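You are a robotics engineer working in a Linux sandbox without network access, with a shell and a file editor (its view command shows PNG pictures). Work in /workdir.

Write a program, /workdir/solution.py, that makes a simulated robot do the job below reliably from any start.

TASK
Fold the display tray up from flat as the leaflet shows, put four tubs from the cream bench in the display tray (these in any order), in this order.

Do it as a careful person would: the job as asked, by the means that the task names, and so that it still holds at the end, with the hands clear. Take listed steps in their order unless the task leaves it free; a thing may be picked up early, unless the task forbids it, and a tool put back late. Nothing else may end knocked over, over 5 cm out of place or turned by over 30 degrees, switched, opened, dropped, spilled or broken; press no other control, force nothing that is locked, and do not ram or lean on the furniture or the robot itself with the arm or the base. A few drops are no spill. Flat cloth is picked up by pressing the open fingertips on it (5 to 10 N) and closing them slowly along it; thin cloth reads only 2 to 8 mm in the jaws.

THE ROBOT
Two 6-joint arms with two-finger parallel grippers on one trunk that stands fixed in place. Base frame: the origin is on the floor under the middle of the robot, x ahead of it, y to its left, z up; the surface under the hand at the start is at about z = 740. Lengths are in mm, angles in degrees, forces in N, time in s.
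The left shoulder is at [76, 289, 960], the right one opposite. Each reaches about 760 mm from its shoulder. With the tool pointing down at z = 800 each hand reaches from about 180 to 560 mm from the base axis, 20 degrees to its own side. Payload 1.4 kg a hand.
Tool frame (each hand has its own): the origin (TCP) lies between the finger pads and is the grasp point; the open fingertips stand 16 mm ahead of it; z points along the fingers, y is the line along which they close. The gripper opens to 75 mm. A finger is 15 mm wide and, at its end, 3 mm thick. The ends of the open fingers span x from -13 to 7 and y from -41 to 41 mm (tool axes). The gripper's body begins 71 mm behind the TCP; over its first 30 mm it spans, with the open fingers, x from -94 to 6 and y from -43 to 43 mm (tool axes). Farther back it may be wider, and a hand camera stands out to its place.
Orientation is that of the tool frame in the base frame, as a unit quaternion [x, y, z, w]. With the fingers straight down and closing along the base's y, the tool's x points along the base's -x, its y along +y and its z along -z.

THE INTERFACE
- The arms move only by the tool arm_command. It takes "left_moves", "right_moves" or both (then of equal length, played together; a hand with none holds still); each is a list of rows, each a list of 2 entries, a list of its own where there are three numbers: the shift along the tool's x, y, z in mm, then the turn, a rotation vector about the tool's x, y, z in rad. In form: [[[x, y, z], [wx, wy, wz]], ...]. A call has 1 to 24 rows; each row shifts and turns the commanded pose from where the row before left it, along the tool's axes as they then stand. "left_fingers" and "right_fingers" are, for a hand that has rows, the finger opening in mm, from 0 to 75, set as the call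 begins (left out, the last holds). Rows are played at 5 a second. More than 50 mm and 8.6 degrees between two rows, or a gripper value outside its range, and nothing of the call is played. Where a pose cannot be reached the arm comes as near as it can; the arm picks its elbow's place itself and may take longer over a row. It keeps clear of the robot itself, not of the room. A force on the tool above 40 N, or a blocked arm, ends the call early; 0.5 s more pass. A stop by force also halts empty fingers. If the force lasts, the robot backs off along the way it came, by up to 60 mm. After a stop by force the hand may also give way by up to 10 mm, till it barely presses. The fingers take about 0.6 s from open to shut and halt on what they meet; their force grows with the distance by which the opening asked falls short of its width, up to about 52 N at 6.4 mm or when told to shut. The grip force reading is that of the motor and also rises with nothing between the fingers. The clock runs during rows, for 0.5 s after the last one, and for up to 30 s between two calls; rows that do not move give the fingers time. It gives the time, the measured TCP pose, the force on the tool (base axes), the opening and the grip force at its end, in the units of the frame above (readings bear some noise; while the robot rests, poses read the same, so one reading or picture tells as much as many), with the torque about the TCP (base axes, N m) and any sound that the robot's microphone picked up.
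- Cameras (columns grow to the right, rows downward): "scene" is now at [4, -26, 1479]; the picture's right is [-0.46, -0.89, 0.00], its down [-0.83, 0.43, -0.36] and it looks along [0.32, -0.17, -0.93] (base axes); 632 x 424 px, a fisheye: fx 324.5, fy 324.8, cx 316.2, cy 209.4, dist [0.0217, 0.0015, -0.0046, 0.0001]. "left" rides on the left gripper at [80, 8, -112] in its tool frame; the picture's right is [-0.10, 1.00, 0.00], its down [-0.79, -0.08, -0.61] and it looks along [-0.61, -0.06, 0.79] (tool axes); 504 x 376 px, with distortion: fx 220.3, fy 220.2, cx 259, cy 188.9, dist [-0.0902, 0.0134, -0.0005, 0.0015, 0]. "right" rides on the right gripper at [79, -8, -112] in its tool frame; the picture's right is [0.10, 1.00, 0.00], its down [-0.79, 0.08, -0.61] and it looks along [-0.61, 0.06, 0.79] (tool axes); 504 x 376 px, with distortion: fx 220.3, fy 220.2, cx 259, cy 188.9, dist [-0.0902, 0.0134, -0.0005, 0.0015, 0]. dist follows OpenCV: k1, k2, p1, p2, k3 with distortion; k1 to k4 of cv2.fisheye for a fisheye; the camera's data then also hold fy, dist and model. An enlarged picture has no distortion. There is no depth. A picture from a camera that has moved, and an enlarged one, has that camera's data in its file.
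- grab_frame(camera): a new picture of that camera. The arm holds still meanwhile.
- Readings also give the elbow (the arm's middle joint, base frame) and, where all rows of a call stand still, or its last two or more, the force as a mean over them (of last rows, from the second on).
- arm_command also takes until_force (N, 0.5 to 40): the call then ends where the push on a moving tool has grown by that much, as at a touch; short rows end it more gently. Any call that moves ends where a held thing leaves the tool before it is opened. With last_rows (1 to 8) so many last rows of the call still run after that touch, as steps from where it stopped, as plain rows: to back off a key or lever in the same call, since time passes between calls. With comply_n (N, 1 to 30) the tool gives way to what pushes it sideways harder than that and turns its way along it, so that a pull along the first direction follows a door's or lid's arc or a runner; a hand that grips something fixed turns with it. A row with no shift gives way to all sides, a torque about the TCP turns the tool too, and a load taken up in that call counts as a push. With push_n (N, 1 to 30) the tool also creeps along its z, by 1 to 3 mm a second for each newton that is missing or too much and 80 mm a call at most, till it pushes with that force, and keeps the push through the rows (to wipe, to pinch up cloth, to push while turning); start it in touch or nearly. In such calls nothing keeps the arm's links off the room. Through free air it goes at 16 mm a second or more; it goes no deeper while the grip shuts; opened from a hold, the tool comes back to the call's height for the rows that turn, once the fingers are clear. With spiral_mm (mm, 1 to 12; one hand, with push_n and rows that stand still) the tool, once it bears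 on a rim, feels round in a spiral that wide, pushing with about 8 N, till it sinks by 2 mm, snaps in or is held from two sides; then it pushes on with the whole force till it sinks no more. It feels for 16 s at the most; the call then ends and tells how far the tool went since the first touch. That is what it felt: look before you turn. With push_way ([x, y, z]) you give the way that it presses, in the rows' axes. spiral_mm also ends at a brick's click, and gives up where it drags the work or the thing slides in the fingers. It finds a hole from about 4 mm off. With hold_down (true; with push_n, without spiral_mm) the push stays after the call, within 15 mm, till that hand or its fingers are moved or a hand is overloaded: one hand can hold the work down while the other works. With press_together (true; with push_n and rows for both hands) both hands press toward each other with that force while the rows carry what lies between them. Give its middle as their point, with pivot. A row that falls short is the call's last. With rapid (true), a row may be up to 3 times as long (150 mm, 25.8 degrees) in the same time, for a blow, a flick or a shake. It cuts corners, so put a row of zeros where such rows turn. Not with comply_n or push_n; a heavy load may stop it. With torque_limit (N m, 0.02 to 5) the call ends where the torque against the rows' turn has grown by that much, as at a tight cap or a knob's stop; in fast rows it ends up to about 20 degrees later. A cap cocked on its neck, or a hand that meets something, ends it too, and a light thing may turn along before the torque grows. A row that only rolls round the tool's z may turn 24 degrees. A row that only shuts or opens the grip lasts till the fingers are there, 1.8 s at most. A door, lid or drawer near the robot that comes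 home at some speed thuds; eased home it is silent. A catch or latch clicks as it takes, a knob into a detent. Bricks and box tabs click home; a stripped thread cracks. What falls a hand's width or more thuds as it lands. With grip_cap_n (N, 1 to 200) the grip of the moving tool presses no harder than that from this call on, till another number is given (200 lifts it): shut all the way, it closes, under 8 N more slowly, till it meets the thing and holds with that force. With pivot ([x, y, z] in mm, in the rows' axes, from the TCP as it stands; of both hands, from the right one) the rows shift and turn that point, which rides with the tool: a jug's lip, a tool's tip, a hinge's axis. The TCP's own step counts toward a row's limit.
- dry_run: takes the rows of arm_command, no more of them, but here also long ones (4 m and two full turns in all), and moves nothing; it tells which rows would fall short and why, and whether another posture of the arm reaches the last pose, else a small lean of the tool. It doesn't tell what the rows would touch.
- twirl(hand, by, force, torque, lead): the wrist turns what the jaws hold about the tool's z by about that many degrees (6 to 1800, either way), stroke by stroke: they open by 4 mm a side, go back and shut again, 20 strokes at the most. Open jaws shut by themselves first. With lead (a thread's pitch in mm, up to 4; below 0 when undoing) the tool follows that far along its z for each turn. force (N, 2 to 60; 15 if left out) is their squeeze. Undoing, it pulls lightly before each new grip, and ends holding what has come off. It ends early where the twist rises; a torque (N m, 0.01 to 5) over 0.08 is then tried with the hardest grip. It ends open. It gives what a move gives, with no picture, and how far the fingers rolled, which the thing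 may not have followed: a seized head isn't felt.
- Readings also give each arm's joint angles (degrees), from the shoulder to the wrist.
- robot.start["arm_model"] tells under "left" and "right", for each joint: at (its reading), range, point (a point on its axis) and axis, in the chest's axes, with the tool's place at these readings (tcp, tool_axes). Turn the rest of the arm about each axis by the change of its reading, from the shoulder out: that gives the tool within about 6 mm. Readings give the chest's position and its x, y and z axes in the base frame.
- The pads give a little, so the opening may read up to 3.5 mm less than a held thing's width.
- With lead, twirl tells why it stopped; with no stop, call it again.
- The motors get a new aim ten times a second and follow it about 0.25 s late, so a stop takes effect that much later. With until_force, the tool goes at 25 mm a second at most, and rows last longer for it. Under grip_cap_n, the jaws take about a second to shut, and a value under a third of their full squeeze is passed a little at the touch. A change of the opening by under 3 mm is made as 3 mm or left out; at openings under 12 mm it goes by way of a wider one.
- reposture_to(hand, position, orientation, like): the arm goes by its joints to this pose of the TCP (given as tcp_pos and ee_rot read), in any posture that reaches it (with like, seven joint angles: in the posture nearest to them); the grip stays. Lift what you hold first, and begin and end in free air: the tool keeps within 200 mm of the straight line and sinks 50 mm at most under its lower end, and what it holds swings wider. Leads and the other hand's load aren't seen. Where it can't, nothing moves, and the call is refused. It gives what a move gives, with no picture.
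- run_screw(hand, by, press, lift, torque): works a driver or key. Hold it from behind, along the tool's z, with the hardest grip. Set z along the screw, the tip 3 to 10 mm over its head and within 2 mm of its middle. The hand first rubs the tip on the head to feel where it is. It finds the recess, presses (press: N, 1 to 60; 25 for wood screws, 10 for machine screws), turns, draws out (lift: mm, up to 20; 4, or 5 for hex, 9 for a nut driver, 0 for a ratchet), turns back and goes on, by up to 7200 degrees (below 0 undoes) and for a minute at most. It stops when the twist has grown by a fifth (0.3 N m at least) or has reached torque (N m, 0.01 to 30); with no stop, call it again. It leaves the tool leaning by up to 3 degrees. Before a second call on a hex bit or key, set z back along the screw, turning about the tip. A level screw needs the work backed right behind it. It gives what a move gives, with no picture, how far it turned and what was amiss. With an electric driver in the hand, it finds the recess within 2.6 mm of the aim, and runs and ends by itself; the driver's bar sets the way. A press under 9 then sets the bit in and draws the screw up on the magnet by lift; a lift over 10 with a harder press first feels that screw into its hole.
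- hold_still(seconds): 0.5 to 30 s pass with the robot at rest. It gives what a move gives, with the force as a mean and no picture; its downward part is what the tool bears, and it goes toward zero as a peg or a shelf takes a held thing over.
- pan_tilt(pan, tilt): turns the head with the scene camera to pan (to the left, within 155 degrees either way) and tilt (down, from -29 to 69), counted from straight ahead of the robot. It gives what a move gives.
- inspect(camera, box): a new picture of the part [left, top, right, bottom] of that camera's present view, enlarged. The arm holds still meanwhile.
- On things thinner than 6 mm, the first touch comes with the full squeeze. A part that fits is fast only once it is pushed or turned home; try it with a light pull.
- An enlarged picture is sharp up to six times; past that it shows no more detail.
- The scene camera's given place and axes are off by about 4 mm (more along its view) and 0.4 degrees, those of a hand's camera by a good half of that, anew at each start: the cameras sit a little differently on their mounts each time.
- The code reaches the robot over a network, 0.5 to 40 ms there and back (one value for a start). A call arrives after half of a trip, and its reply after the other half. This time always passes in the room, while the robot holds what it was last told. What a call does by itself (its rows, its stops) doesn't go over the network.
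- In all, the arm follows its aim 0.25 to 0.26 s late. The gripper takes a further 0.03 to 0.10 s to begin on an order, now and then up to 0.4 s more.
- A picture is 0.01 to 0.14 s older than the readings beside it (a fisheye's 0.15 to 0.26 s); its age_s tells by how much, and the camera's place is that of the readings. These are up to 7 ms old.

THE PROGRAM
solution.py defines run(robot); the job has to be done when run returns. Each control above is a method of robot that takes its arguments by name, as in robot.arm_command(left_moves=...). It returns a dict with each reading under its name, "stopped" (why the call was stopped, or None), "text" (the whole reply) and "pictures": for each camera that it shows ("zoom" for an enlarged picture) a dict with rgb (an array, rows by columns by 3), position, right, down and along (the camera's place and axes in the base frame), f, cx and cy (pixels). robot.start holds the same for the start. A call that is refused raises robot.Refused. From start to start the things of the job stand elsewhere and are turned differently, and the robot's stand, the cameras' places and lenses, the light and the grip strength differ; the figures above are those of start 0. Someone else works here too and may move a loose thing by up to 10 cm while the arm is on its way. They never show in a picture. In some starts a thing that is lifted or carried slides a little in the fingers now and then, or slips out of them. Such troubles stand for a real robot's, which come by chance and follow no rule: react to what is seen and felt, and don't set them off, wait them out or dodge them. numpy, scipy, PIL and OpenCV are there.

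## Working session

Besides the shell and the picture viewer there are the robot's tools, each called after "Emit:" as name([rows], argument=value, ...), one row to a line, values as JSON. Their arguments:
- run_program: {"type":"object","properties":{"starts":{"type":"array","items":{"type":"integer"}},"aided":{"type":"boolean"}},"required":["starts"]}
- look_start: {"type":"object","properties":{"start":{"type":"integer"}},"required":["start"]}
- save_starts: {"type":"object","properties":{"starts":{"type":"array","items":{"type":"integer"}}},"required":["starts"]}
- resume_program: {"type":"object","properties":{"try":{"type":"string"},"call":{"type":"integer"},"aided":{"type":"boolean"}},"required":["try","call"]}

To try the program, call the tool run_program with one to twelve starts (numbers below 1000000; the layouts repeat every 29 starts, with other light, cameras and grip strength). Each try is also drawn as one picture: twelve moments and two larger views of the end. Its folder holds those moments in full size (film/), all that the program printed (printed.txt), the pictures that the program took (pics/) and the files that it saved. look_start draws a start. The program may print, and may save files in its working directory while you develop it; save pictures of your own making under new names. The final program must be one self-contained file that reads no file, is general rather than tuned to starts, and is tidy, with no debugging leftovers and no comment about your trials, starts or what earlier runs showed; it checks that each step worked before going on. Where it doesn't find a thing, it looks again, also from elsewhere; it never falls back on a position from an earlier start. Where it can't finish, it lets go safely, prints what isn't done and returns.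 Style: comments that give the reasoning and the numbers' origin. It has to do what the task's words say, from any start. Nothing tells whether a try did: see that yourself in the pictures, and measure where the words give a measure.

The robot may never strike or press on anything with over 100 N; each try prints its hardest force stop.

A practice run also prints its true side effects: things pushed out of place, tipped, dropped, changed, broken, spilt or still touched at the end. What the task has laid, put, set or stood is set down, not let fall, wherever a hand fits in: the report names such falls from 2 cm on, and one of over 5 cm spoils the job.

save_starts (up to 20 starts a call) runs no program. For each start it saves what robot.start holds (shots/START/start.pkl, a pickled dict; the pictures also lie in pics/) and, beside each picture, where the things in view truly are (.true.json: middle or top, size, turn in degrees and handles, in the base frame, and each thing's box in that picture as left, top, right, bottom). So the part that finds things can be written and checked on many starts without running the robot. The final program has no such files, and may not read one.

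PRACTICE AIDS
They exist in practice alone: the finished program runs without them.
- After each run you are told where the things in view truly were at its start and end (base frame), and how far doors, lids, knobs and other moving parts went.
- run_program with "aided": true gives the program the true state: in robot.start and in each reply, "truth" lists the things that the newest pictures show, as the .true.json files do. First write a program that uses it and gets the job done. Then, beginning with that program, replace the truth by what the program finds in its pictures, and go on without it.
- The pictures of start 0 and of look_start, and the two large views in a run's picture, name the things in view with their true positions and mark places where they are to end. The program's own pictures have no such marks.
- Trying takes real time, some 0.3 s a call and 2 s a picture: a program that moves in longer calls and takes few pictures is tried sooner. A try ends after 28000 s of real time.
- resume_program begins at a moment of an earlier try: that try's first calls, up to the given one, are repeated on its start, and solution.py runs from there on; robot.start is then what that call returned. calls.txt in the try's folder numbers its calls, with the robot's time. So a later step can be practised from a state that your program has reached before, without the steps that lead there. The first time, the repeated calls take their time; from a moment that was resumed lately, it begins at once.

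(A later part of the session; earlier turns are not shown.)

Emit:
run_program(starts=[70001,70002,70003,70004,70005,70006,70007,70008,70009,70010,70011,70012])

```text
start 70001: the program ran to its end; ended at 604 s after 395 calls; force stops 0; side effects: none; picture: runs/110_start70001/film.png
truly, at the start (base frame, mm): display tray middle [403.0, 10.0, 741.0], turned -101.0 degrees; tub middle [495.0, 258.0, 780.0], turned -127.0 degrees; display tray inside top [407.0, 9.0, 743.0], turned -101.0 degrees; tub middle [494.0, -277.0, 780.0], turned -63.0 degrees; tub middle [329.0, 260.0, 780.0], turned -120.0 degrees; tub middle [326.0, -283.0, 780.0], turned -83.0 degrees; display tray left front ear middle [325.0, 150.0, 741.0], turned to 0.0 degrees (shut 90.0, open 0.0); display tray right front ear middle [277.0, -88.0, 741.0], turned to 0.0 degrees (shut 90.0, open 0.0); display tray right outer wall middle [381.0, -100.0, 741.0], turned to 0.0 degrees (shut 90.0, open 0.0); display tray right wall top middle [375.0, -127.0, 741.0], turned to 0.0 degrees (shut 90.0, open 0.0); display tray right inner wall middle [370.0, -153.0, 741.0], turned to 0.0 degrees (shut 90.0, open 0.0); display tray front wall middle [299.0, 31.0, 741.0], turned to 0.0 degrees (shut 90.0, open 0.0); display tray left outer wall middle [425.0, 120.0, 741.0], turned to 0.0 degrees (shut 90.0, open 0.0); display tray left wall top middle [431.0, 147.0, 741.0], turned to 0.0 degrees (shut 90.0, open 0.0); display tray left inner wall middle [436.0, 173.0, 741.0], turned to 0.0 degrees (shut 90.0, open 0.0); display tray right back ear middle [481.0, -130.0, 741.0], turned to 0.0 degrees (shut 90.0, open 0.0)
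truly, at the end (base frame, mm): display tray middle [439.0, -11.0, 741.0], turned -90.0 degrees; tub middle [401.0, 26.0, 783.0], turned -120.0 degrees; display tray inside top [443.0, -11.0, 743.0], turned -90.0 degrees; tub middle [473.0, 30.0, 783.0], turned 155.0 degrees; tub middle [472.0, -49.0, 783.0], turned -33.0 degrees; tub middle [404.0, -49.0, 783.0], turned -80.0 degrees; display tray right front ear middle [395.0, -96.0, 765.0], turned to 89.7 degrees (shut 90.0, open 0.0); display tray left front ear middle [393.0, 74.0, 765.0], turned to 89.7 degrees (shut 90.0, open 0.0); display tray right wall top middle [440.0, -96.0, 790.0], turned to 90.1 degrees (shut 90.0, open 0.0); display tray left wall top middle [439.0, 74.0, 790.0], turned to 90.1 degrees (shut 90.0, open 0.0)
truly, parts that move: display tray left front ear turns from 90 (shut) to 0 (open) degrees: 0 at the start, -77.5 to 161.4 on the way, 89.7 at the end; display tray right front ear turns from 90 (shut) to 0 (open) degrees: 0 at the start, -78.4 to 161.3 on the way, 89.7 at the end; display tray right outer wall turns from 90 (shut) to 0 (open) degrees: 0 at the start, 0 to 92 on the way, 89.4 at the end; display tray right wall top turns from 90 (shut) to 0 (open) degrees: 0 at the start, 0 to 99.8 on the way, 90.1 at the end; display tray right inner wall turns from 90 (shut) to 0 (open) degrees: 0 at the start, 0 to 110.9 on the way, 89.1 at the end; display tray front wall turns from 90 (shut) to 0 (open) degrees: 0 at the start, -0.1 to 161.1 on the way, 89.3 at the end; display tray left outer wall turns from 90 (shut) to 0 (open) degrees: 0 at the start, 0 to 90.5 on the way, 89.4 at the end; display tray left wall top turns from 90 (shut) to 0 (open) degrees: 0 at the start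, 0 to 99.9 on the way, 90.1 at the end
Done: the tray is folded and locked, and the four tubs stand in it.

start 70002: the program ran to its end; ended at 590 s after 376 calls; force stops 0; side effects: none; picture: runs/110_start70002/film.png
truly, at the start (base frame, mm): display tray middle [438.0, 89.0, 741.0], turned 129.0 degrees; tub middle [315.0, 339.0, 780.0], turned -85.0 degrees; display tray inside top [435.0, 87.0, 743.0], turned 129.0 degrees; tub middle [387.0, -214.0, 780.0], turned -84.0 degrees; tub middle [489.0, -302.0, 780.0], turned -123.0 degrees; tub middle [547.0, 288.0, 780.0], turned -133.0 degrees; display tray right outer wall middle [367.0, 177.0, 741.0], turned to 0.0 degrees (shut 90.0, open 0.0); display tray right wall top middle [350.0, 198.0, 741.0], turned to 0.0 degrees (shut 90.0, open 0.0); display tray right inner wall middle [334.0, 219.0, 741.0], turned to 0.0 degrees (shut 90.0, open 0.0); display tray right back ear middle [280.0, 119.0, 741.0], turned to 0.0 degrees (shut 90.0, open 0.0); display tray right front ear middle [443.0, 249.0, 741.0], turned to 0.0 degrees (shut 90.0, open 0.0); display tray left back ear middle [432.0, -71.0, 741.0], turned to 0.0 degrees (shut 90.0, open 0.0); display tray back wall middle [355.0, 23.0, 741.0], turned to 0.0 degrees (shut 90.0, open 0.0); display tray front wall middle [520.0, 155.0, 741.0], turned to 0.0 degrees (shut 90.0, open 0.0); display tray left outer wall middle [508.0, 1.0, 741.0], turned to 0.0 degrees (shut 90.0, open 0.0); display tray left wall top middle [525.0, -20.0, 741.0], turned to 0.0 degrees (shut 90.0, open 0.0)
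truly, at the end (base frame, mm): display tray middle [429.0, 7.0, 741.0], turned -89.0 degrees; tub middle [459.0, 50.0, 783.0], turned 146.0 degrees; display tray inside top [433.0, 7.0, 743.0], turned -89.0 degrees; tub middle [393.0, 43.0, 783.0], turned -102.0 degrees; tub middle [393.0, -28.0, 783.0], turned -91.0 degrees; tub middle [461.0, -30.0, 783.0], turned -89.0 degrees; display tray left front ear middle [382.0, 91.0, 765.0], turned to 89.7 degrees (shut 90.0, open 0.0); display tray right front ear middle [385.0, -79.0, 765.0], turned to 89.7 degrees (shut 90.0, open 0.0); display tray left wall top middle [427.0, 92.0, 790.0], turned to 90.4 degrees (shut 90.0, open 0.0); display tray right wall top middle [431.0, -78.0, 790.0], turned to 89.6 degrees (shut 90.0, open 0.0)
truly, parts that move: display tray right outer wall turns from 90 (shut) to 0 (open) degrees: 0 at the start, 0 to 93 on the way, 89.4 at the end; display tray right wall top turns from 90 (shut) to 0 (open) degrees: 0 at the start, 0 to 99.4 on the way, 89.6 at the end; display tray right inner wall turns from 90 (shut) to 0 (open) degrees: 0 at the start, 0 to 111.2 on the way, 89.5 at the end; display tray right back ear turns from 90 (shut) to 0 (open) degrees: 0 at the start, -78.8 to 160.5 on the way, 89.6 at the end; display tray right front ear turns from 90 (shut) to 0 (open) degrees: 0 at the start, -78.5 to 159.9 on the way, 89.7 at the end; display tray left back ear turns from 90 (shut) to 0 (open) degrees: 0 at the start, -78.6 to 167.6 on the way, 89.7 at the end; display tray back wall turns from 90 (shut) to 0 (open) degrees: 0 at the start, -0.1 to 161.2 on the way, 89.3 at the end; display tray front wall turns from 90 (shut) to 0 (open) degrees: 0 at the start, -0.1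 to 161.1 on the way, 89.3 at the end
Done: the tray is folded and locked, and the four tubs stand in it.

start 70003: the program ran to its end; ended at 557 s after 357 calls; force stops 0; side effects: none; picture: runs/110_start70003/film.png
truly, at the start (base frame, mm): display tray middle [445.0, -42.0, 741.0], turned -52.0 degrees; tub middle [501.0, -373.0, 780.0], turned -97.0 degrees; display tray inside top [448.0, -40.0, 743.0], turned -52.0 degrees; tub middle [360.0, 208.0, 780.0], turned -113.0 degrees; tub middle [402.0, -282.0, 780.0], turned -127.0 degrees; tub middle [366.0, 294.0, 780.0], turned -100.0 degrees; display tray left inner wall middle [341.0, 88.0, 741.0], turned to 0.0 degrees (shut 90.0, open 0.0); display tray left wall top middle [358.0, 67.0, 741.0], turned to 0.0 degrees (shut 90.0, open 0.0); display tray left outer wall middle [375.0, 46.0, 741.0], turned to 0.0 degrees (shut 90.0, open 0.0); display tray right front ear middle [439.0, -202.0, 741.0], turned to 0.0 degrees (shut 90.0, open 0.0); display tray front wall middle [362.0, -108.0, 741.0], turned to 0.0 degrees (shut 90.0, open 0.0); display tray left front ear middle [288.0, -12.0, 741.0], turned to 0.0 degrees (shut 90.0, open 0.0); display tray left back ear middle [451.0, 118.0, 741.0], turned to 0.0 degrees (shut 90.0, open 0.0); display tray right outer wall middle [515.0, -130.0, 741.0], turned to 0.0 degrees (shut 90.0, open 0.0); display tray right wall top middle [532.0, -152.0, 741.0], turned to 0.0 degrees (shut 90.0, open 0.0); display tray right inner wall middle [549.0, -173.0, 741.0], turned to 0.0 degrees (shut 90.0, open 0.0)
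truly, at the end (base frame, mm): display tray middle [438.0, -7.0, 741.0], turned 93.0 degrees; tub middle [407.0, -45.0, 783.0], turned -126.0 degrees; display tray inside top [434.0, -7.0, 743.0], turned 93.0 degrees; tub middle [470.0, 35.0, 783.0], turned -150.0 degrees; tub middle [400.0, 30.0, 783.0], turned -97.0 degrees; tub middle [475.0, -44.0, 783.0], turned -56.0 degrees; display tray left back ear middle [397.0, -94.0, 765.0], turned to 89.7 degrees (shut 90.0, open 0.0); display tray left wall top middle [442.0, -92.0, 790.0], turned to 90.2 degrees (shut 90.0, open 0.0); display tray left outer wall middle [442.0, -95.0, 766.0], turned to 89.4 degrees (shut 90.0, open 0.0)
truly, parts that move: display tray left inner wall turns from 90 (shut) to 0 (open) degrees: 0 at the start, 0 to 111.5 on the way, 88.9 at the end; display tray left wall top turns from 90 (shut) to 0 (open) degrees: 0 at the start, 0 to 99.2 on the way, 90.2 at the end; display tray left outer wall turns from 90 (shut) to 0 (open) degrees: 0 at the start, 0 to 92.5 on the way, 89.4 at the end; display tray right front ear turns from 90 (shut) to 0 (open) degrees: 0 at the start, -78.5 to 167.1 on the way, 89.7 at the end; display tray front wall turns from 90 (shut) to 0 (open) degrees: 0 at the start, -0.1 to 161.2 on the way, 89.3 at the end; display tray left front ear turns from 90 (shut) to 0 (open) degrees: 0 at the start, -78.5 to 160.5 on the way, 89.6 at the end; display tray left back ear turns from 90 (shut) to 0 (open) degrees: 0 at the start, -78.4 to 158.4 on the way, 89.7 at the end; display tray right outer wall turns from 90 (shut) to 0 (open) degrees: 0 at the start, -0.1 to 90.5 on the way, 89.4 at the end
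Done: the tray is folded and locked, and the four tubs stand in it.

start 70004: the program ran to its end; ended at 585 s after 378 calls; force stops 0; side effects: none; picture: runs/110_start70004/film.png
truly, at the start (base frame, mm): display tray middle [419.0, 18.0, 741.0], turned -115.0 degrees; tub middle [465.0, 268.0, 780.0], turned -114.0 degrees; display tray inside top [422.0, 16.0, 743.0], turned -115.0 degrees; tub middle [282.0, 250.0, 780.0], turned -101.0 degrees; tub middle [456.0, -306.0, 780.0], turned -77.0 degrees; tub middle [305.0, -270.0, 780.0], turned -100.0 degrees; display tray right inner wall middle [349.0, -134.0, 741.0], turned to 0.0 degrees (shut 90.0, open 0.0); display tray right wall top middle [360.0, -109.0, 741.0], turned to 0.0 degrees (shut 90.0, open 0.0); display tray right back ear middle [462.0, -136.0, 741.0], turned to 0.0 degrees (shut 90.0, open 0.0); display tray right outer wall middle [371.0, -84.0, 741.0], turned to 0.0 degrees (shut 90.0, open 0.0); display tray left front ear middle [375.0, 172.0, 741.0], turned to 0.0 degrees (shut 90.0, open 0.0); display tray front wall middle [323.0, 62.0, 741.0], turned to 0.0 degrees (shut 90.0, open 0.0); display tray right front ear middle [273.0, -49.0, 741.0], turned to 0.0 degrees (shut 90.0, open 0.0); display tray back wall middle [514.0, -27.0, 741.0], turned to 0.0 degrees (shut 90.0, open 0.0); display tray left outer wall middle [466.0, 120.0, 741.0], turned to 0.0 degrees (shut 90.0, open 0.0); display tray left wall top middle [477.0, 145.0, 741.0], turned to 0.0 degrees (shut 90.0, open 0.0)
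truly, at the end (base frame, mm): display tray middle [432.0, 3.0, 741.0], turned -88.0 degrees; tub middle [465.0, 44.0, 783.0], turned 168.0 degrees; display tray inside top [436.0, 3.0, 743.0], turned -88.0 degrees; tub middle [394.0, 38.0, 783.0], turned -96.0 degrees; tub middle [399.0, -34.0, 783.0], turned -99.0 degrees; tub middle [465.0, -35.0, 783.0], turned -44.0 degrees; display tray right front ear middle [390.0, -83.0, 765.0], turned to 89.7 degrees (shut 90.0, open 0.0); display tray left front ear middle [384.0, 87.0, 765.0], turned to 89.7 degrees (shut 90.0, open 0.0); display tray left wall top middle [429.0, 89.0, 789.0], turned to 91.2 degrees (shut 90.0, open 0.0); display tray right wall top middle [435.0, -82.0, 790.0], turned to 90.0 degrees (shut 90.0, open 0.0)
truly, parts that move: display tray right inner wall turns from 90 (shut) to 0 (open) degrees: 0 at the start, 0 to 110.6 on the way, 89.2 at the end; display tray right wall top turns from 90 (shut) to 0 (open) degrees: 0 at the start, 0 to 99.7 on the way, 90 at the end; display tray right back ear turns from 90 (shut) to 0 (open) degrees: 0 at the start, -77.6 to 160.3 on the way, 89.6 at the end; display tray right outer wall turns from 90 (shut) to 0 (open) degrees: 0 at the start, 0 to 92.6 on the way, 89.4 at the end; display tray left front ear turns from 90 (shut) to 0 (open) degrees: 0 at the start, -78.8 to 165 on the way, 89.7 at the end; display tray front wall turns from 90 (shut) to 0 (open) degrees: 0 at the start, -0.1 to 161.4 on the way, 89.3 at the end; display tray right front ear turns from 90 (shut) to 0 (open) degrees: 0 at the start, -78.8 to 158.7 on the way, 89.7 at the end; display tray back wall turns from 90 (shut) to 0 (open) degrees: 0 at the start, -0.1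 to 161 on the way, 89.3 at the end
Done: the tray is folded and locked, and the four tubs stand in it.

start 70005: the program ran to its end; ended at 586 s after 377 calls; force stops 0; side effects: none; picture: runs/110_start70005/film.png
truly, at the start (base frame, mm): display tray middle [492.0, -66.0, 741.0], turned -94.0 degrees; tub middle [339.0, -258.0, 780.0], turned -119.0 degrees; display tray inside top [496.0, -67.0, 743.0], turned -94.0 degrees; tub middle [301.0, -342.0, 780.0], turned -90.0 degrees; tub middle [296.0, 257.0, 780.0], turned -56.0 degrees; tub middle [455.0, 282.0, 780.0], turned -61.0 degrees; display tray right front ear middle [379.0, -180.0, 741.0], turned to 0.0 degrees (shut 90.0, open 0.0); display tray left front ear middle [397.0, 63.0, 741.0], turned to 0.0 degrees (shut 90.0, open 0.0); display tray front wall middle [387.0, -58.0, 741.0], turned to 0.0 degrees (shut 90.0, open 0.0); display tray right outer wall middle [484.0, -178.0, 741.0], turned to 0.0 degrees (shut 90.0, open 0.0); display tray right wall top middle [482.0, -206.0, 741.0], turned to 0.0 degrees (shut 90.0, open 0.0); display tray right inner wall middle [480.0, -233.0, 741.0], turned to 0.0 degrees (shut 90.0, open 0.0); display tray left inner wall middle [505.0, 100.0, 741.0], turned to 0.0 degrees (shut 90.0, open 0.0); display tray left wall top middle [503.0, 73.0, 741.0], turned to 0.0 degrees (shut 90.0, open 0.0); display tray left outer wall middle [500.0, 46.0, 741.0], turned to 0.0 degrees (shut 90.0, open 0.0); display tray right back ear middle [587.0, -195.0, 741.0], turned to 0.0 degrees (shut 90.0, open 0.0)
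truly, at the end (base frame, mm): display tray middle [437.0, -2.0, 741.0], turned -88.0 degrees; tub middle [471.0, -38.0, 783.0], turned -97.0 degrees; display tray inside top [441.0, -2.0, 743.0], turned -88.0 degrees; tub middle [470.0, 39.0, 783.0], turned -140.0 degrees; tub middle [400.0, 32.0, 783.0], turned -53.0 degrees; tub middle [403.0, -40.0, 783.0], turned -74.0 degrees; display tray right front ear middle [395.0, -89.0, 765.0], turned to 89.7 degrees (shut 90.0, open 0.0); display tray right wall top middle [440.0, -87.0, 789.0], turned to 92.0 degrees (shut 90.0, open 0.0); display tray left front ear middle [389.0, 81.0, 765.0], turned to 89.7 degrees (shut 90.0, open 0.0); display tray right outer wall middle [440.0, -91.0, 766.0], turned to 89.4 degrees (shut 90.0, open 0.0)
truly, parts that move: display tray right front ear turns from 90 (shut) to 0 (open) degrees: 0 at the start, -78.9 to 158.9 on the way, 89.7 at the end; display tray left front ear turns from 90 (shut) to 0 (open) degrees: 0 at the start, -78.9 to 163.9 on the way, 89.7 at the end; display tray front wall turns from 90 (shut) to 0 (open) degrees: 0 at the start, -0.1 to 161.3 on the way, 89.3 at the end; display tray right outer wall turns from 90 (shut) to 0 (open) degrees: 0 at the start, 0 to 92.5 on the way, 89.4 at the end; display tray right wall top turns from 90 (shut) to 0 (open) degrees: 0 at the start, 0 to 99.8 on the way, 92 at the end; display tray right inner wall turns from 90 (shut) to 0 (open) degrees: 0 at the start, 0 to 110.1 on the way, 87.1 at the end; display tray left inner wall turns from 90 (shut) to 0 (open) degrees: 0 at the start, -1.2 to 109.2 on the way, 88.1 at the end; display tray left wall top turns from 90 (shut) to 0 (open) degrees: 0 at the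 start, -0.9 to 99.9 on the way, 91.1 at the end
Done: the tray is folded and locked, and the four tubs stand in it.

start 70006: the program ran to its end; ended at 539 s after 344 calls; force stops 0; side effects: none; picture: runs/110_start70006/film.png
truly, at the start (base frame, mm): display tray middle [445.0, -40.0, 741.0], turned -149.0 degrees; tub middle [370.0, 202.0, 780.0], turned -117.0 degrees; display tray inside top [447.0, -44.0, 743.0], turned -149.0 degrees; tub middle [463.0, 236.0, 780.0], turned -112.0 degrees; tub middle [455.0, -337.0, 780.0], turned -94.0 degrees; tub middle [354.0, -423.0, 780.0], turned -101.0 degrees; display tray right front ear middle [288.0, -14.0, 741.0], turned to 0.0 degrees (shut 90.0, open 0.0); display tray front wall middle [391.0, 50.0, 741.0], turned to 0.0 degrees (shut 90.0, open 0.0); display tray right outer wall middle [349.0, -98.0, 741.0], turned to 0.0 degrees (shut 90.0, open 0.0); display tray right wall top middle [326.0, -112.0, 741.0], turned to 0.0 degrees (shut 90.0, open 0.0); display tray right inner wall middle [302.0, -126.0, 741.0], turned to 0.0 degrees (shut 90.0, open 0.0); display tray left front ear middle [496.0, 112.0, 741.0], turned to 0.0 degrees (shut 90.0, open 0.0); display tray right back ear middle [395.0, -192.0, 741.0], turned to 0.0 degrees (shut 90.0, open 0.0); display tray left outer wall middle [542.0, 17.0, 741.0], turned to 0.0 degrees (shut 90.0, open 0.0); display tray back wall middle [500.0, -131.0, 741.0], turned to 0.0 degrees (shut 90.0, open 0.0); display tray left wall top middle [565.0, 32.0, 741.0], turned to 0.0 degrees (shut 90.0, open 0.0)
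truly, at the end (base frame, mm): display tray middle [442.0, -6.0, 741.0], turned -89.0 degrees; tub middle [406.0, 31.0, 783.0], turned -108.0 degrees; display tray inside top [446.0, -6.0, 743.0], turned -89.0 degrees; tub middle [476.0, 37.0, 783.0], turned 174.0 degrees; tub middle [473.0, -44.0, 783.0], turned -56.0 degrees; tub middle [405.0, -44.0, 783.0], turned -102.0 degrees; display tray right front ear middle [399.0, -92.0, 765.0], turned to 89.7 degrees (shut 90.0, open 0.0); display tray right wall top middle [444.0, -91.0, 790.0], turned to 89.9 degrees (shut 90.0, open 0.0); display tray left front ear middle [395.0, 78.0, 765.0], turned to 89.7 degrees (shut 90.0, open 0.0)
truly, parts that move: display tray right front ear turns from 90 (shut) to 0 (open) degrees: 0 at the start, -77.8 to 159.8 on the way, 89.7 at the end; display tray front wall turns from 90 (shut) to 0 (open) degrees: 0 at the start, -0.1 to 161.1 on the way, 89.3 at the end; display tray right outer wall turns from 90 (shut) to 0 (open) degrees: 0 at the start, 0 to 92.8 on the way, 89.4 at the end; display tray right wall top turns from 90 (shut) to 0 (open) degrees: 0 at the start, 0 to 99.4 on the way, 89.9 at the end; display tray right inner wall turns from 90 (shut) to 0 (open) degrees: 0 at the start, 0 to 113.7 on the way, 89.2 at the end; display tray left front ear turns from 90 (shut) to 0 (open) degrees: 0 at the start, -77.8 to 163.7 on the way, 89.7 at the end; display tray right back ear turns from 90 (shut) to 0 (open) degrees: 0 at the start, -78.2 to 159.2 on the way, 89.6 at the end; display tray left outer wall turns from 90 (shut) to 0 (open) degrees: 0 at the start, 0 to 90.5 on the way, 89.4 at the end
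Done: the tray is folded and locked, and the four tubs stand in it.

start 70007: the program ran to its end; ended at 635 s after 407 calls; force stops 0; side effects: none; picture: runs/110_start70007/film.png
truly, at the start (base frame, mm): display tray middle [510.0, -41.0, 741.0], turned 78.0 degrees; tub middle [366.0, -252.0, 780.0], turned -104.0 degrees; display tray inside top [506.0, -40.0, 743.0], turned 78.0 degrees; tub middle [367.0, 217.0, 780.0], turned -61.0 degrees; tub middle [390.0, -377.0, 780.0], turned -113.0 degrees; tub middle [543.0, 278.0, 780.0], turned -114.0 degrees; display tray left back ear middle [383.0, -138.0, 741.0], turned to 0.0 degrees (shut 90.0, open 0.0); display tray left inner wall middle [476.0, -204.0, 741.0], turned to 0.0 degrees (shut 90.0, open 0.0); display tray left wall top middle [482.0, -178.0, 741.0], turned to 0.0 degrees (shut 90.0, open 0.0); display tray left outer wall middle [487.0, -151.0, 741.0], turned to 0.0 degrees (shut 90.0, open 0.0); display tray back wall middle [407.0, -19.0, 741.0], turned to 0.0 degrees (shut 90.0, open 0.0); display tray left front ear middle [588.0, -181.0, 741.0], turned to 0.0 degrees (shut 90.0, open 0.0); display tray front wall middle [614.0, -62.0, 741.0], turned to 0.0 degrees (shut 90.0, open 0.0); display tray right back ear middle [433.0, 99.0, 741.0], turned to 0.0 degrees (shut 90.0, open 0.0); display tray right outer wall middle [533.0, 69.0, 741.0], turned to 0.0 degrees (shut 90.0, open 0.0); display tray right wall top middle [539.0, 96.0, 741.0], turned to 0.0 degrees (shut 90.0, open 0.0)
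truly, at the end (base frame, mm): display tray middle [447.0, 1.0, 741.0], turned 92.0 degrees; tub middle [483.0, -35.0, 783.0], turned -145.0 degrees; display tray inside top [443.0, 1.0, 743.0], turned 92.0 degrees; tub middle [409.0, 39.0, 783.0], turned -42.0 degrees; tub middle [480.0, 45.0, 783.0], turned -133.0 degrees; tub middle [411.0, -36.0, 783.0], turned -21.0 degrees; display tray left back ear middle [405.0, -85.0, 765.0], turned to 89.7 degrees (shut 90.0, open 0.0); display tray left wall top middle [450.0, -84.0, 789.0], turned to 93.2 degrees (shut 90.0, open 0.0); display tray right back ear middle [399.0, 85.0, 765.0], turned to 89.7 degrees (shut 90.0, open 0.0); display tray left outer wall middle [450.0, -87.0, 766.0], turned to 89.4 degrees (shut 90.0, open 0.0); display tray right wall top middle [445.0, 86.0, 789.0], turned to 93.1 degrees (shut 90.0, open 0.0)
truly, parts that move: display tray left back ear turns from 90 (shut) to 0 (open) degrees: 0 at the start, -78.7 to 160.2 on the way, 89.7 at the end; display tray left inner wall turns from 90 (shut) to 0 (open) degrees: 0 at the start, -1.5 to 111.1 on the way, 85.9 at the end; display tray left wall top turns from 90 (shut) to 0 (open) degrees: 0 at the start, -0.5 to 99.2 on the way, 93.2 at the end; display tray left outer wall turns from 90 (shut) to 0 (open) degrees: 0 at the start, 0 to 90.8 on the way, 89.4 at the end; display tray back wall turns from 90 (shut) to 0 (open) degrees: 0 at the start, -0.1 to 161.2 on the way, 89.3 at the end; display tray left front ear turns from 90 (shut) to 0 (open) degrees: 0 at the start, -78.2 to 160.9 on the way, 89.6 at the end; display tray front wall turns from 90 (shut) to 0 (open) degrees: 0 at the start, -0.1 to 161 on the way, 89.3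 at the end; display tray right back ear turns from 90 (shut) to 0 (open) degrees: 0 at the start, -77.9 to 166.4 on the way, 89.7 at the end
stand_in_tray was interrupted: stopped in row 14 (right hand): the held thing left the tool; the commanded pose is now the measured one
Done: the tray is folded and locked, and the four tubs stand in it.

start 70008: the program ran to its end; ended at 578 s after 364 calls; force stops 0; side effects: none; picture: runs/110_start70008/film.png
truly, at the start (base frame, mm): display tray middle [519.0, 25.0, 741.0], turned 46.0 degrees; tub middle [547.0, -310.0, 780.0], turned -74.0 degrees; display tray inside top [517.0, 27.0, 743.0], turned 46.0 degrees; tub middle [434.0, 243.0, 780.0], turned -61.0 degrees; tub middle [401.0, -247.0, 780.0], turned -74.0 degrees; tub middle [461.0, 346.0, 780.0], turned -104.0 degrees; display tray left inner wall middle [404.0, -96.0, 741.0], turned to 0.0 degrees (shut 90.0, open 0.0); display tray left back ear middle [360.0, 9.0, 741.0], turned to 0.0 degrees (shut 90.0, open 0.0); display tray left wall top middle [423.0, -76.0, 741.0], turned to 0.0 degrees (shut 90.0, open 0.0); display tray back wall middle [443.0, 98.0, 741.0], turned to 0.0 degrees (shut 90.0, open 0.0); display tray left outer wall middle [442.0, -57.0, 741.0], turned to 0.0 degrees (shut 90.0, open 0.0); display tray left front ear middle [511.0, -135.0, 741.0], turned to 0.0 degrees (shut 90.0, open 0.0); display tray right back ear middle [528.0, 185.0, 741.0], turned to 0.0 degrees (shut 90.0, open 0.0); display tray front wall middle [596.0, -48.0, 741.0], turned to 0.0 degrees (shut 90.0, open 0.0); display tray right outer wall middle [597.0, 106.0, 741.0], turned to 0.0 degrees (shut 90.0, open 0.0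); display tray right wall top middle [616.0, 126.0, 741.0], turned to 0.0 degrees (shut 90.0, open 0.0)
truly, at the end (base frame, mm): display tray middle [450.0, -7.0, 741.0], turned 93.0 degrees; tub middle [410.0, 29.0, 783.0], turned -48.0 degrees; display tray inside top [446.0, -7.0, 743.0], turned 93.0 degrees; tub middle [418.0, -45.0, 783.0], turned -76.0 degrees; tub middle [487.0, -44.0, 783.0], turned 8.0 degrees; tub middle [479.0, 35.0, 783.0], turned 176.0 degrees; display tray left back ear middle [408.0, -94.0, 765.0], turned to 89.7 degrees (shut 90.0, open 0.0); display tray left wall top middle [453.0, -92.0, 790.0], turned to 90.4 degrees (shut 90.0, open 0.0); display tray right back ear middle [401.0, 76.0, 765.0], turned to 89.7 degrees (shut 90.0, open 0.0)
truly, parts that move: display tray left inner wall turns from 90 (shut) to 0 (open) degrees: 0 at the start, 0 to 110.6 on the way, 88.8 at the end; display tray left back ear turns from 90 (shut) to 0 (open) degrees: 0 at the start, -78.9 to 159.6 on the way, 89.7 at the end; display tray left wall top turns from 90 (shut) to 0 (open) degrees: 0 at the start, 0 to 99.3 on the way, 90.4 at the end; display tray back wall turns from 90 (shut) to 0 (open) degrees: 0 at the start, -0.1 to 161.3 on the way, 89.3 at the end; display tray left outer wall turns from 90 (shut) to 0 (open) degrees: 0 at the start, 0 to 92.4 on the way, 89.4 at the end; display tray left front ear turns from 90 (shut) to 0 (open) degrees: 0 at the start, -78.6 to 160.7 on the way, 89.6 at the end; display tray right back ear turns from 90 (shut) to 0 (open) degrees: 0 at the start, -78.9 to 164.7 on the way, 89.7 at the end; display tray front wall turns from 90 (shut) to 0 (open) degrees: 0 at the start, -0.1 to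 161.1 on the way, 89.3 at the end
Done: the tray is folded and locked, and the four tubs stand in it.

start 70009: the program ran to its end; ended at 546 s after 338 calls; force stops 0; side effects: none; picture: runs/110_start70009/film.png
truly, at the start (base frame, mm): display tray middle [435.0, -38.0, 741.0], turned 167.0 degrees; tub middle [502.0, 242.0, 780.0], turned -120.0 degrees; display tray inside top [434.0, -42.0, 743.0], turned 167.0 degrees; tub middle [570.0, -294.0, 780.0], turned -97.0 degrees; tub middle [582.0, 367.0, 780.0], turned -109.0 degrees; tub middle [374.0, -246.0, 780.0], turned -115.0 degrees; display tray right back ear middle [293.0, -112.0, 741.0], turned to -0.0 degrees (shut 90.0, open 0.0); display tray right outer wall middle [325.0, -12.0, 741.0], turned to 0.0 degrees (shut 90.0, open 0.0); display tray back wall middle [411.0, -141.0, 741.0], turned to 0.0 degrees (shut 90.0, open 0.0); display tray right wall top middle [299.0, -6.0, 741.0], turned to 0.0 degrees (shut 90.0, open 0.0); display tray right inner wall middle [273.0, 0.0, 741.0], turned to 0.0 degrees (shut 90.0, open 0.0); display tray right front ear middle [341.0, 91.0, 741.0], turned to 0.0 degrees (shut 90.0, open 0.0); display tray left back ear middle [529.0, -168.0, 741.0], turned to 0.0 degrees (shut 90.0, open 0.0); display tray front wall middle [459.0, 65.0, 741.0], turned to 0.0 degrees (shut 90.0, open 0.0); display tray left outer wall middle [544.0, -64.0, 741.0], turned to 0.0 degrees (shut 90.0, open 0.0); display tray left wall top middle [571.0, -70.0, 741.0], turned to 0.0 degrees (shut 90.0, open 0.0)
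truly, at the end (base frame, mm): display tray middle [443.0, -6.0, 741.0], turned -89.0 degrees; tub middle [408.0, -41.0, 783.0], turned -120.0 degrees; display tray inside top [447.0, -6.0, 743.0], turned -89.0 degrees; tub middle [474.0, -44.0, 783.0], turned -67.0 degrees; tub middle [403.0, 33.0, 783.0], turned -91.0 degrees; tub middle [471.0, 39.0, 783.0], turned 161.0 degrees; display tray right front ear middle [399.0, -92.0, 765.0], turned to 89.7 degrees (shut 90.0, open 0.0); display tray right wall top middle [444.0, -92.0, 789.0], turned to 91.0 degrees (shut 90.0, open 0.0); display tray left front ear middle [396.0, 78.0, 765.0], turned to 89.7 degrees (shut 90.0, open 0.0); display tray right outer wall middle [444.0, -95.0, 766.0], turned to 89.4 degrees (shut 90.0, open 0.0)
truly, parts that move: display tray right back ear turns from 90 (shut) to 0 (open) degrees: -0 at the start, -78.7 to 160.3 on the way, 89.6 at the end; display tray right outer wall turns from 90 (shut) to 0 (open) degrees: 0 at the start, 0 to 92.4 on the way, 89.4 at the end; display tray back wall turns from 90 (shut) to 0 (open) degrees: 0 at the start, -0.1 to 161.2 on the way, 89.3 at the end; display tray right wall top turns from 90 (shut) to 0 (open) degrees: 0 at the start, 0 to 99.9 on the way, 91 at the end; display tray right inner wall turns from 90 (shut) to 0 (open) degrees: 0 at the start, 0 to 110.6 on the way, 88.2 at the end; display tray right front ear turns from 90 (shut) to 0 (open) degrees: 0 at the start, -78.7 to 159.7 on the way, 89.7 at the end; display tray left back ear turns from 90 (shut) to 0 (open) degrees: 0 at the start, -78.7 to 164.1 on the way, 89.7 at the end; display tray front wall turns from 90 (shut) to 0 (open) degrees: 0 at the start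, -0.1 to 161.2 on the way, 89.3 at the end
Done: the tray is folded and locked, and the four tubs stand in it.

start 70010: the program ran to its end; ended at 573 s after 364 calls; force stops 0; side effects: none; picture: runs/110_start70010/film.png
truly, at the start (base frame, mm): display tray middle [524.0, -1.0, 741.0], turned 63.0 degrees; tub middle [351.0, -205.0, 780.0], turned -122.0 degrees; display tray inside top [520.0, 1.0, 743.0], turned 63.0 degrees; tub middle [575.0, -259.0, 780.0], turned -98.0 degrees; tub middle [582.0, 268.0, 780.0], turned -64.0 degrees; tub middle [389.0, 256.0, 780.0], turned -117.0 degrees; display tray right back ear middle [487.0, 155.0, 741.0], turned to 0.0 degrees (shut 90.0, open 0.0); display tray back wall middle [430.0, 48.0, 741.0], turned to 0.0 degrees (shut 90.0, open 0.0); display tray right outer wall middle [575.0, 99.0, 741.0], turned to 0.0 degrees (shut 90.0, open 0.0); display tray right wall top middle [588.0, 124.0, 741.0], turned to 0.0 degrees (shut 90.0, open 0.0); display tray left back ear middle [375.0, -61.0, 741.0], turned to 0.0 degrees (shut 90.0, open 0.0); display tray right inner wall middle [600.0, 148.0, 741.0], turned to 0.0 degrees (shut 90.0, open 0.0); display tray left outer wall middle [472.0, -101.0, 741.0], turned to 0.0 degrees (shut 90.0, open 0.0); display tray left wall top middle [460.0, -125.0, 741.0], turned to 0.0 degrees (shut 90.0, open 0.0); display tray right front ear middle [672.0, 60.0, 741.0], turned to 0.0 degrees (shut 90.0, open 0.0); display tray left inner wall middle [447.0, -149.0, 741.0], turned to 0.0 degrees (shut 90.0, open 0.0)
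truly, at the end (base frame, mm): display tray middle [444.0, -11.0, 741.0], turned 90.0 degrees; tub middle [475.0, -48.0, 783.0], turned -71.0 degrees; display tray inside top [440.0, -11.0, 743.0], turned 90.0 degrees; tub middle [409.0, -46.0, 783.0], turned -135.0 degrees; tub middle [472.0, 29.0, 783.0], turned -145.0 degrees; tub middle [406.0, 31.0, 783.0], turned -117.0 degrees; display tray left back ear middle [399.0, -96.0, 765.0], turned to 89.7 degrees (shut 90.0, open 0.0); display tray right back ear middle [398.0, 74.0, 765.0], turned to 89.7 degrees (shut 90.0, open 0.0); display tray left wall top middle [445.0, -96.0, 790.0], turned to 90.4 degrees (shut 90.0, open 0.0); display tray right wall top middle [443.0, 75.0, 789.0], turned to 92.7 degrees (shut 90.0, open 0.0)
truly, parts that move: display tray right back ear turns from 90 (shut) to 0 (open) degrees: 0 at the start, -78.6 to 163.8 on the way, 89.7 at the end; display tray back wall turns from 90 (shut) to 0 (open) degrees: 0 at the start, -0.1 to 161.1 on the way, 89.3 at the end; display tray right outer wall turns from 90 (shut) to 0 (open) degrees: 0 at the start, 0 to 90.5 on the way, 89.4 at the end; display tray right wall top turns from 90 (shut) to 0 (open) degrees: 0 at the start, 0 to 99.8 on the way, 92.7 at the end; display tray left back ear turns from 90 (shut) to 0 (open) degrees: 0 at the start, -78.6 to 162.5 on the way, 89.7 at the end; display tray right inner wall turns from 90 (shut) to 0 (open) degrees: 0 at the start, 0 to 109.5 on the way, 86.5 at the end; display tray left outer wall turns from 90 (shut) to 0 (open) degrees: 0 at the start, -0.1 to 92.3 on the way, 89.4 at the end; display tray left wall top turns from 90 (shut) to 0 (open) degrees: 0 at the start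, 0 to 99.2 on the way, 90.4 at the end
Done: the tray is folded and locked, and the four tubs stand in it.

start 70011: the program ran to its end; ended at 592 s after 373 calls; force stops 0; side effects: none; picture: runs/110_start70011/film.png
truly, at the start (base frame, mm): display tray middle [507.0, -121.0, 741.0], turned 35.0 degrees; tub middle [538.0, 133.0, 780.0], turned -118.0 degrees; display tray inside top [504.0, -118.0, 743.0], turned 35.0 degrees; tub middle [652.0, 157.0, 780.0], turned -66.0 degrees; tub middle [528.0, -379.0, 780.0], turned -60.0 degrees; tub middle [403.0, -378.0, 780.0], turned -79.0 degrees; display tray left inner wall middle [371.0, -218.0, 741.0], turned to 0.0 degrees (shut 90.0, open 0.0); display tray left back ear middle [347.0, -107.0, 741.0], turned to 0.0 degrees (shut 90.0, open 0.0); display tray left wall top middle [393.0, -202.0, 741.0], turned to 0.0 degrees (shut 90.0, open 0.0); display tray left outer wall middle [415.0, -186.0, 741.0], turned to 0.0 degrees (shut 90.0, open 0.0); display tray left front ear middle [468.0, -277.0, 741.0], turned to 0.0 degrees (shut 90.0, open 0.0); display tray back wall middle [445.0, -35.0, 741.0], turned to 0.0 degrees (shut 90.0, open 0.0); display tray front wall middle [568.0, -207.0, 741.0], turned to 0.0 degrees (shut 90.0, open 0.0); display tray right back ear middle [545.0, 34.0, 741.0], turned to 0.0 degrees (shut 90.0, open 0.0); display tray right outer wall middle [598.0, -56.0, 741.0], turned to 0.0 degrees (shut 90.0, open 0.0)
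truly, at the end (base frame, mm): display tray middle [444.0, 2.0, 741.0], turned 90.0 degrees; tub middle [478.0, -34.0, 783.0], turned 82.0 degrees; display tray inside top [440.0, 2.0, 743.0], turned 90.0 degrees; tub middle [407.0, 38.0, 783.0], turned -96.0 degrees; tub middle [472.0, 43.0, 783.0], turned -84.0 degrees; tub middle [407.0, -37.0, 783.0], turned -60.0 degrees; display tray left back ear middle [399.0, -83.0, 765.0], turned to 89.7 degrees (shut 90.0, open 0.0); display tray right back ear middle [398.0, 87.0, 765.0], turned to 89.7 degrees (shut 90.0, open 0.0); display tray left wall top middle [444.0, -83.0, 789.0], turned to 92.4 degrees (shut 90.0, open 0.0); display tray right wall top middle [444.0, 88.0, 789.0], turned to 91.3 degrees (shut 90.0, open 0.0)
truly, parts that move: display tray left inner wall turns from 90 (shut) to 0 (open) degrees: 0 at the start, -1.5 to 111.2 on the way, 86.7 at the end; display tray left back ear turns from 90 (shut) to 0 (open) degrees: 0 at the start, -78.3 to 160.4 on the way, 89.7 at the end; display tray left wall top turns from 90 (shut) to 0 (open) degrees: 0 at the start, 0 to 99.3 on the way, 92.4 at the end; display tray left outer wall turns from 90 (shut) to 0 (open) degrees: 0 at the start, 0 to 92.1 on the way, 89.4 at the end; display tray left front ear turns from 90 (shut) to 0 (open) degrees: 0 at the start, -78.3 to 161.4 on the way, 89.6 at the end; display tray back wall turns from 90 (shut) to 0 (open) degrees: 0 at the start, -0.1 to 161.1 on the way, 89.3 at the end; display tray front wall turns from 90 (shut) to 0 (open) degrees: 0 at the start, -0.1 to 161.1 on the way, 89.3 at the end; display tray right back ear turns from 90 (shut) to 0 (open) degrees: 0 at the start, -76.9 to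 163.8 on the way, 89.7 at the end
Done: the tray is folded and locked, and the four tubs stand in it.

start 70012: the program ran to its end; ended at 568 s after 350 calls; force stops 0; side effects: none; picture: runs/110_start70012/film.png
truly, at the start (base frame, mm): display tray middle [471.0, 30.0, 741.0], turned 46.0 degrees; tub middle [341.0, 298.0, 780.0], turned -59.0 degrees; display tray inside top [468.0, 32.0, 743.0], turned 46.0 degrees; tub middle [386.0, 432.0, 780.0], turned -119.0 degrees; tub middle [509.0, -194.0, 780.0], turned -106.0 degrees; tub middle [378.0, -226.0, 780.0], turned -89.0 degrees; display tray left inner wall middle [355.0, -90.0, 741.0], turned to 0.0 degrees (shut 90.0, open 0.0); display tray left wall top middle [374.0, -71.0, 741.0], turned to 0.0 degrees (shut 90.0, open 0.0); display tray left outer wall middle [393.0, -51.0, 741.0], turned to 0.0 degrees (shut 90.0, open 0.0); display tray right back ear middle [481.0, 190.0, 741.0], turned to 0.0 degrees (shut 90.0, open 0.0); display tray left back ear middle [312.0, 15.0, 741.0], turned to 0.0 degrees (shut 90.0, open 0.0); display tray left front ear middle [461.0, -130.0, 741.0], turned to 0.0 degrees (shut 90.0, open 0.0); display tray back wall middle [395.0, 103.0, 741.0], turned to 0.0 degrees (shut 90.0, open 0.0); display tray right outer wall middle [550.0, 110.0, 741.0], turned to 0.0 degrees (shut 90.0, open 0.0); display tray right wall top middle [569.0, 130.0, 741.0], turned to 0.0 degrees (shut 90.0, open 0.0); display tray right inner wall middle [588.0, 149.0, 741.0], turned to 0.0 degrees (shut 90.0, open 0.0)
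truly, at the end (base frame, mm): display tray middle [449.0, -1.0, 741.0], turned 90.0 degrees; tub middle [476.0, -41.0, 783.0], turned -85.0 degrees; display tray inside top [445.0, -1.0, 743.0], turned 90.0 degrees; tub middle [412.0, -42.0, 783.0], turned -104.0 degrees; tub middle [483.0, 38.0, 783.0], turned -143.0 degrees; tub middle [412.0, 36.0, 783.0], turned -117.0 degrees; display tray right back ear middle [404.0, 84.0, 765.0], turned to 89.7 degrees (shut 90.0, open 0.0); display tray left back ear middle [405.0, -86.0, 765.0], turned to 89.7 degrees (shut 90.0, open 0.0); display tray right wall top middle [449.0, 84.0, 789.0], turned to 94.9 degrees (shut 90.0, open 0.0); display tray left wall top middle [450.0, -86.0, 790.0], turned to 90.4 degrees (shut 90.0, open 0.0); display tray right outer wall middle [449.0, 88.0, 766.0], turned to 89.4 degrees (shut 90.0, open 0.0)
truly, parts that move: display tray left inner wall turns from 90 (shut) to 0 (open) degrees: 0 at the start, 0 to 113.4 on the way, 88.7 at the end; display tray left wall top turns from 90 (shut) to 0 (open) degrees: 0 at the start, 0 to 99.9 on the way, 90.4 at the end; display tray left outer wall turns from 90 (shut) to 0 (open) degrees: 0 at the start, 0 to 91.9 on the way, 89.4 at the end; display tray right back ear turns from 90 (shut) to 0 (open) degrees: 0 at the start, -76.8 to 172 on the way, 89.7 at the end; display tray left back ear turns from 90 (shut) to 0 (open) degrees: 0 at the start, -78.5 to 161.8 on the way, 89.7 at the end; display tray left front ear turns from 90 (shut) to 0 (open) degrees: 0 at the start, -77.6 to 161.8 on the way, 89.6 at the end; display tray back wall turns from 90 (shut) to 0 (open) degrees: 0 at the start, -0.1 to 161 on the way, 89.3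 at the end; display tray right outer wall turns from 90 (shut) to 0 (open) degrees: 0 at the start, 0 to 90.5 on the way, 89.4 at the end
Done: the tray is folded and locked, and the four tubs stand in it.
```

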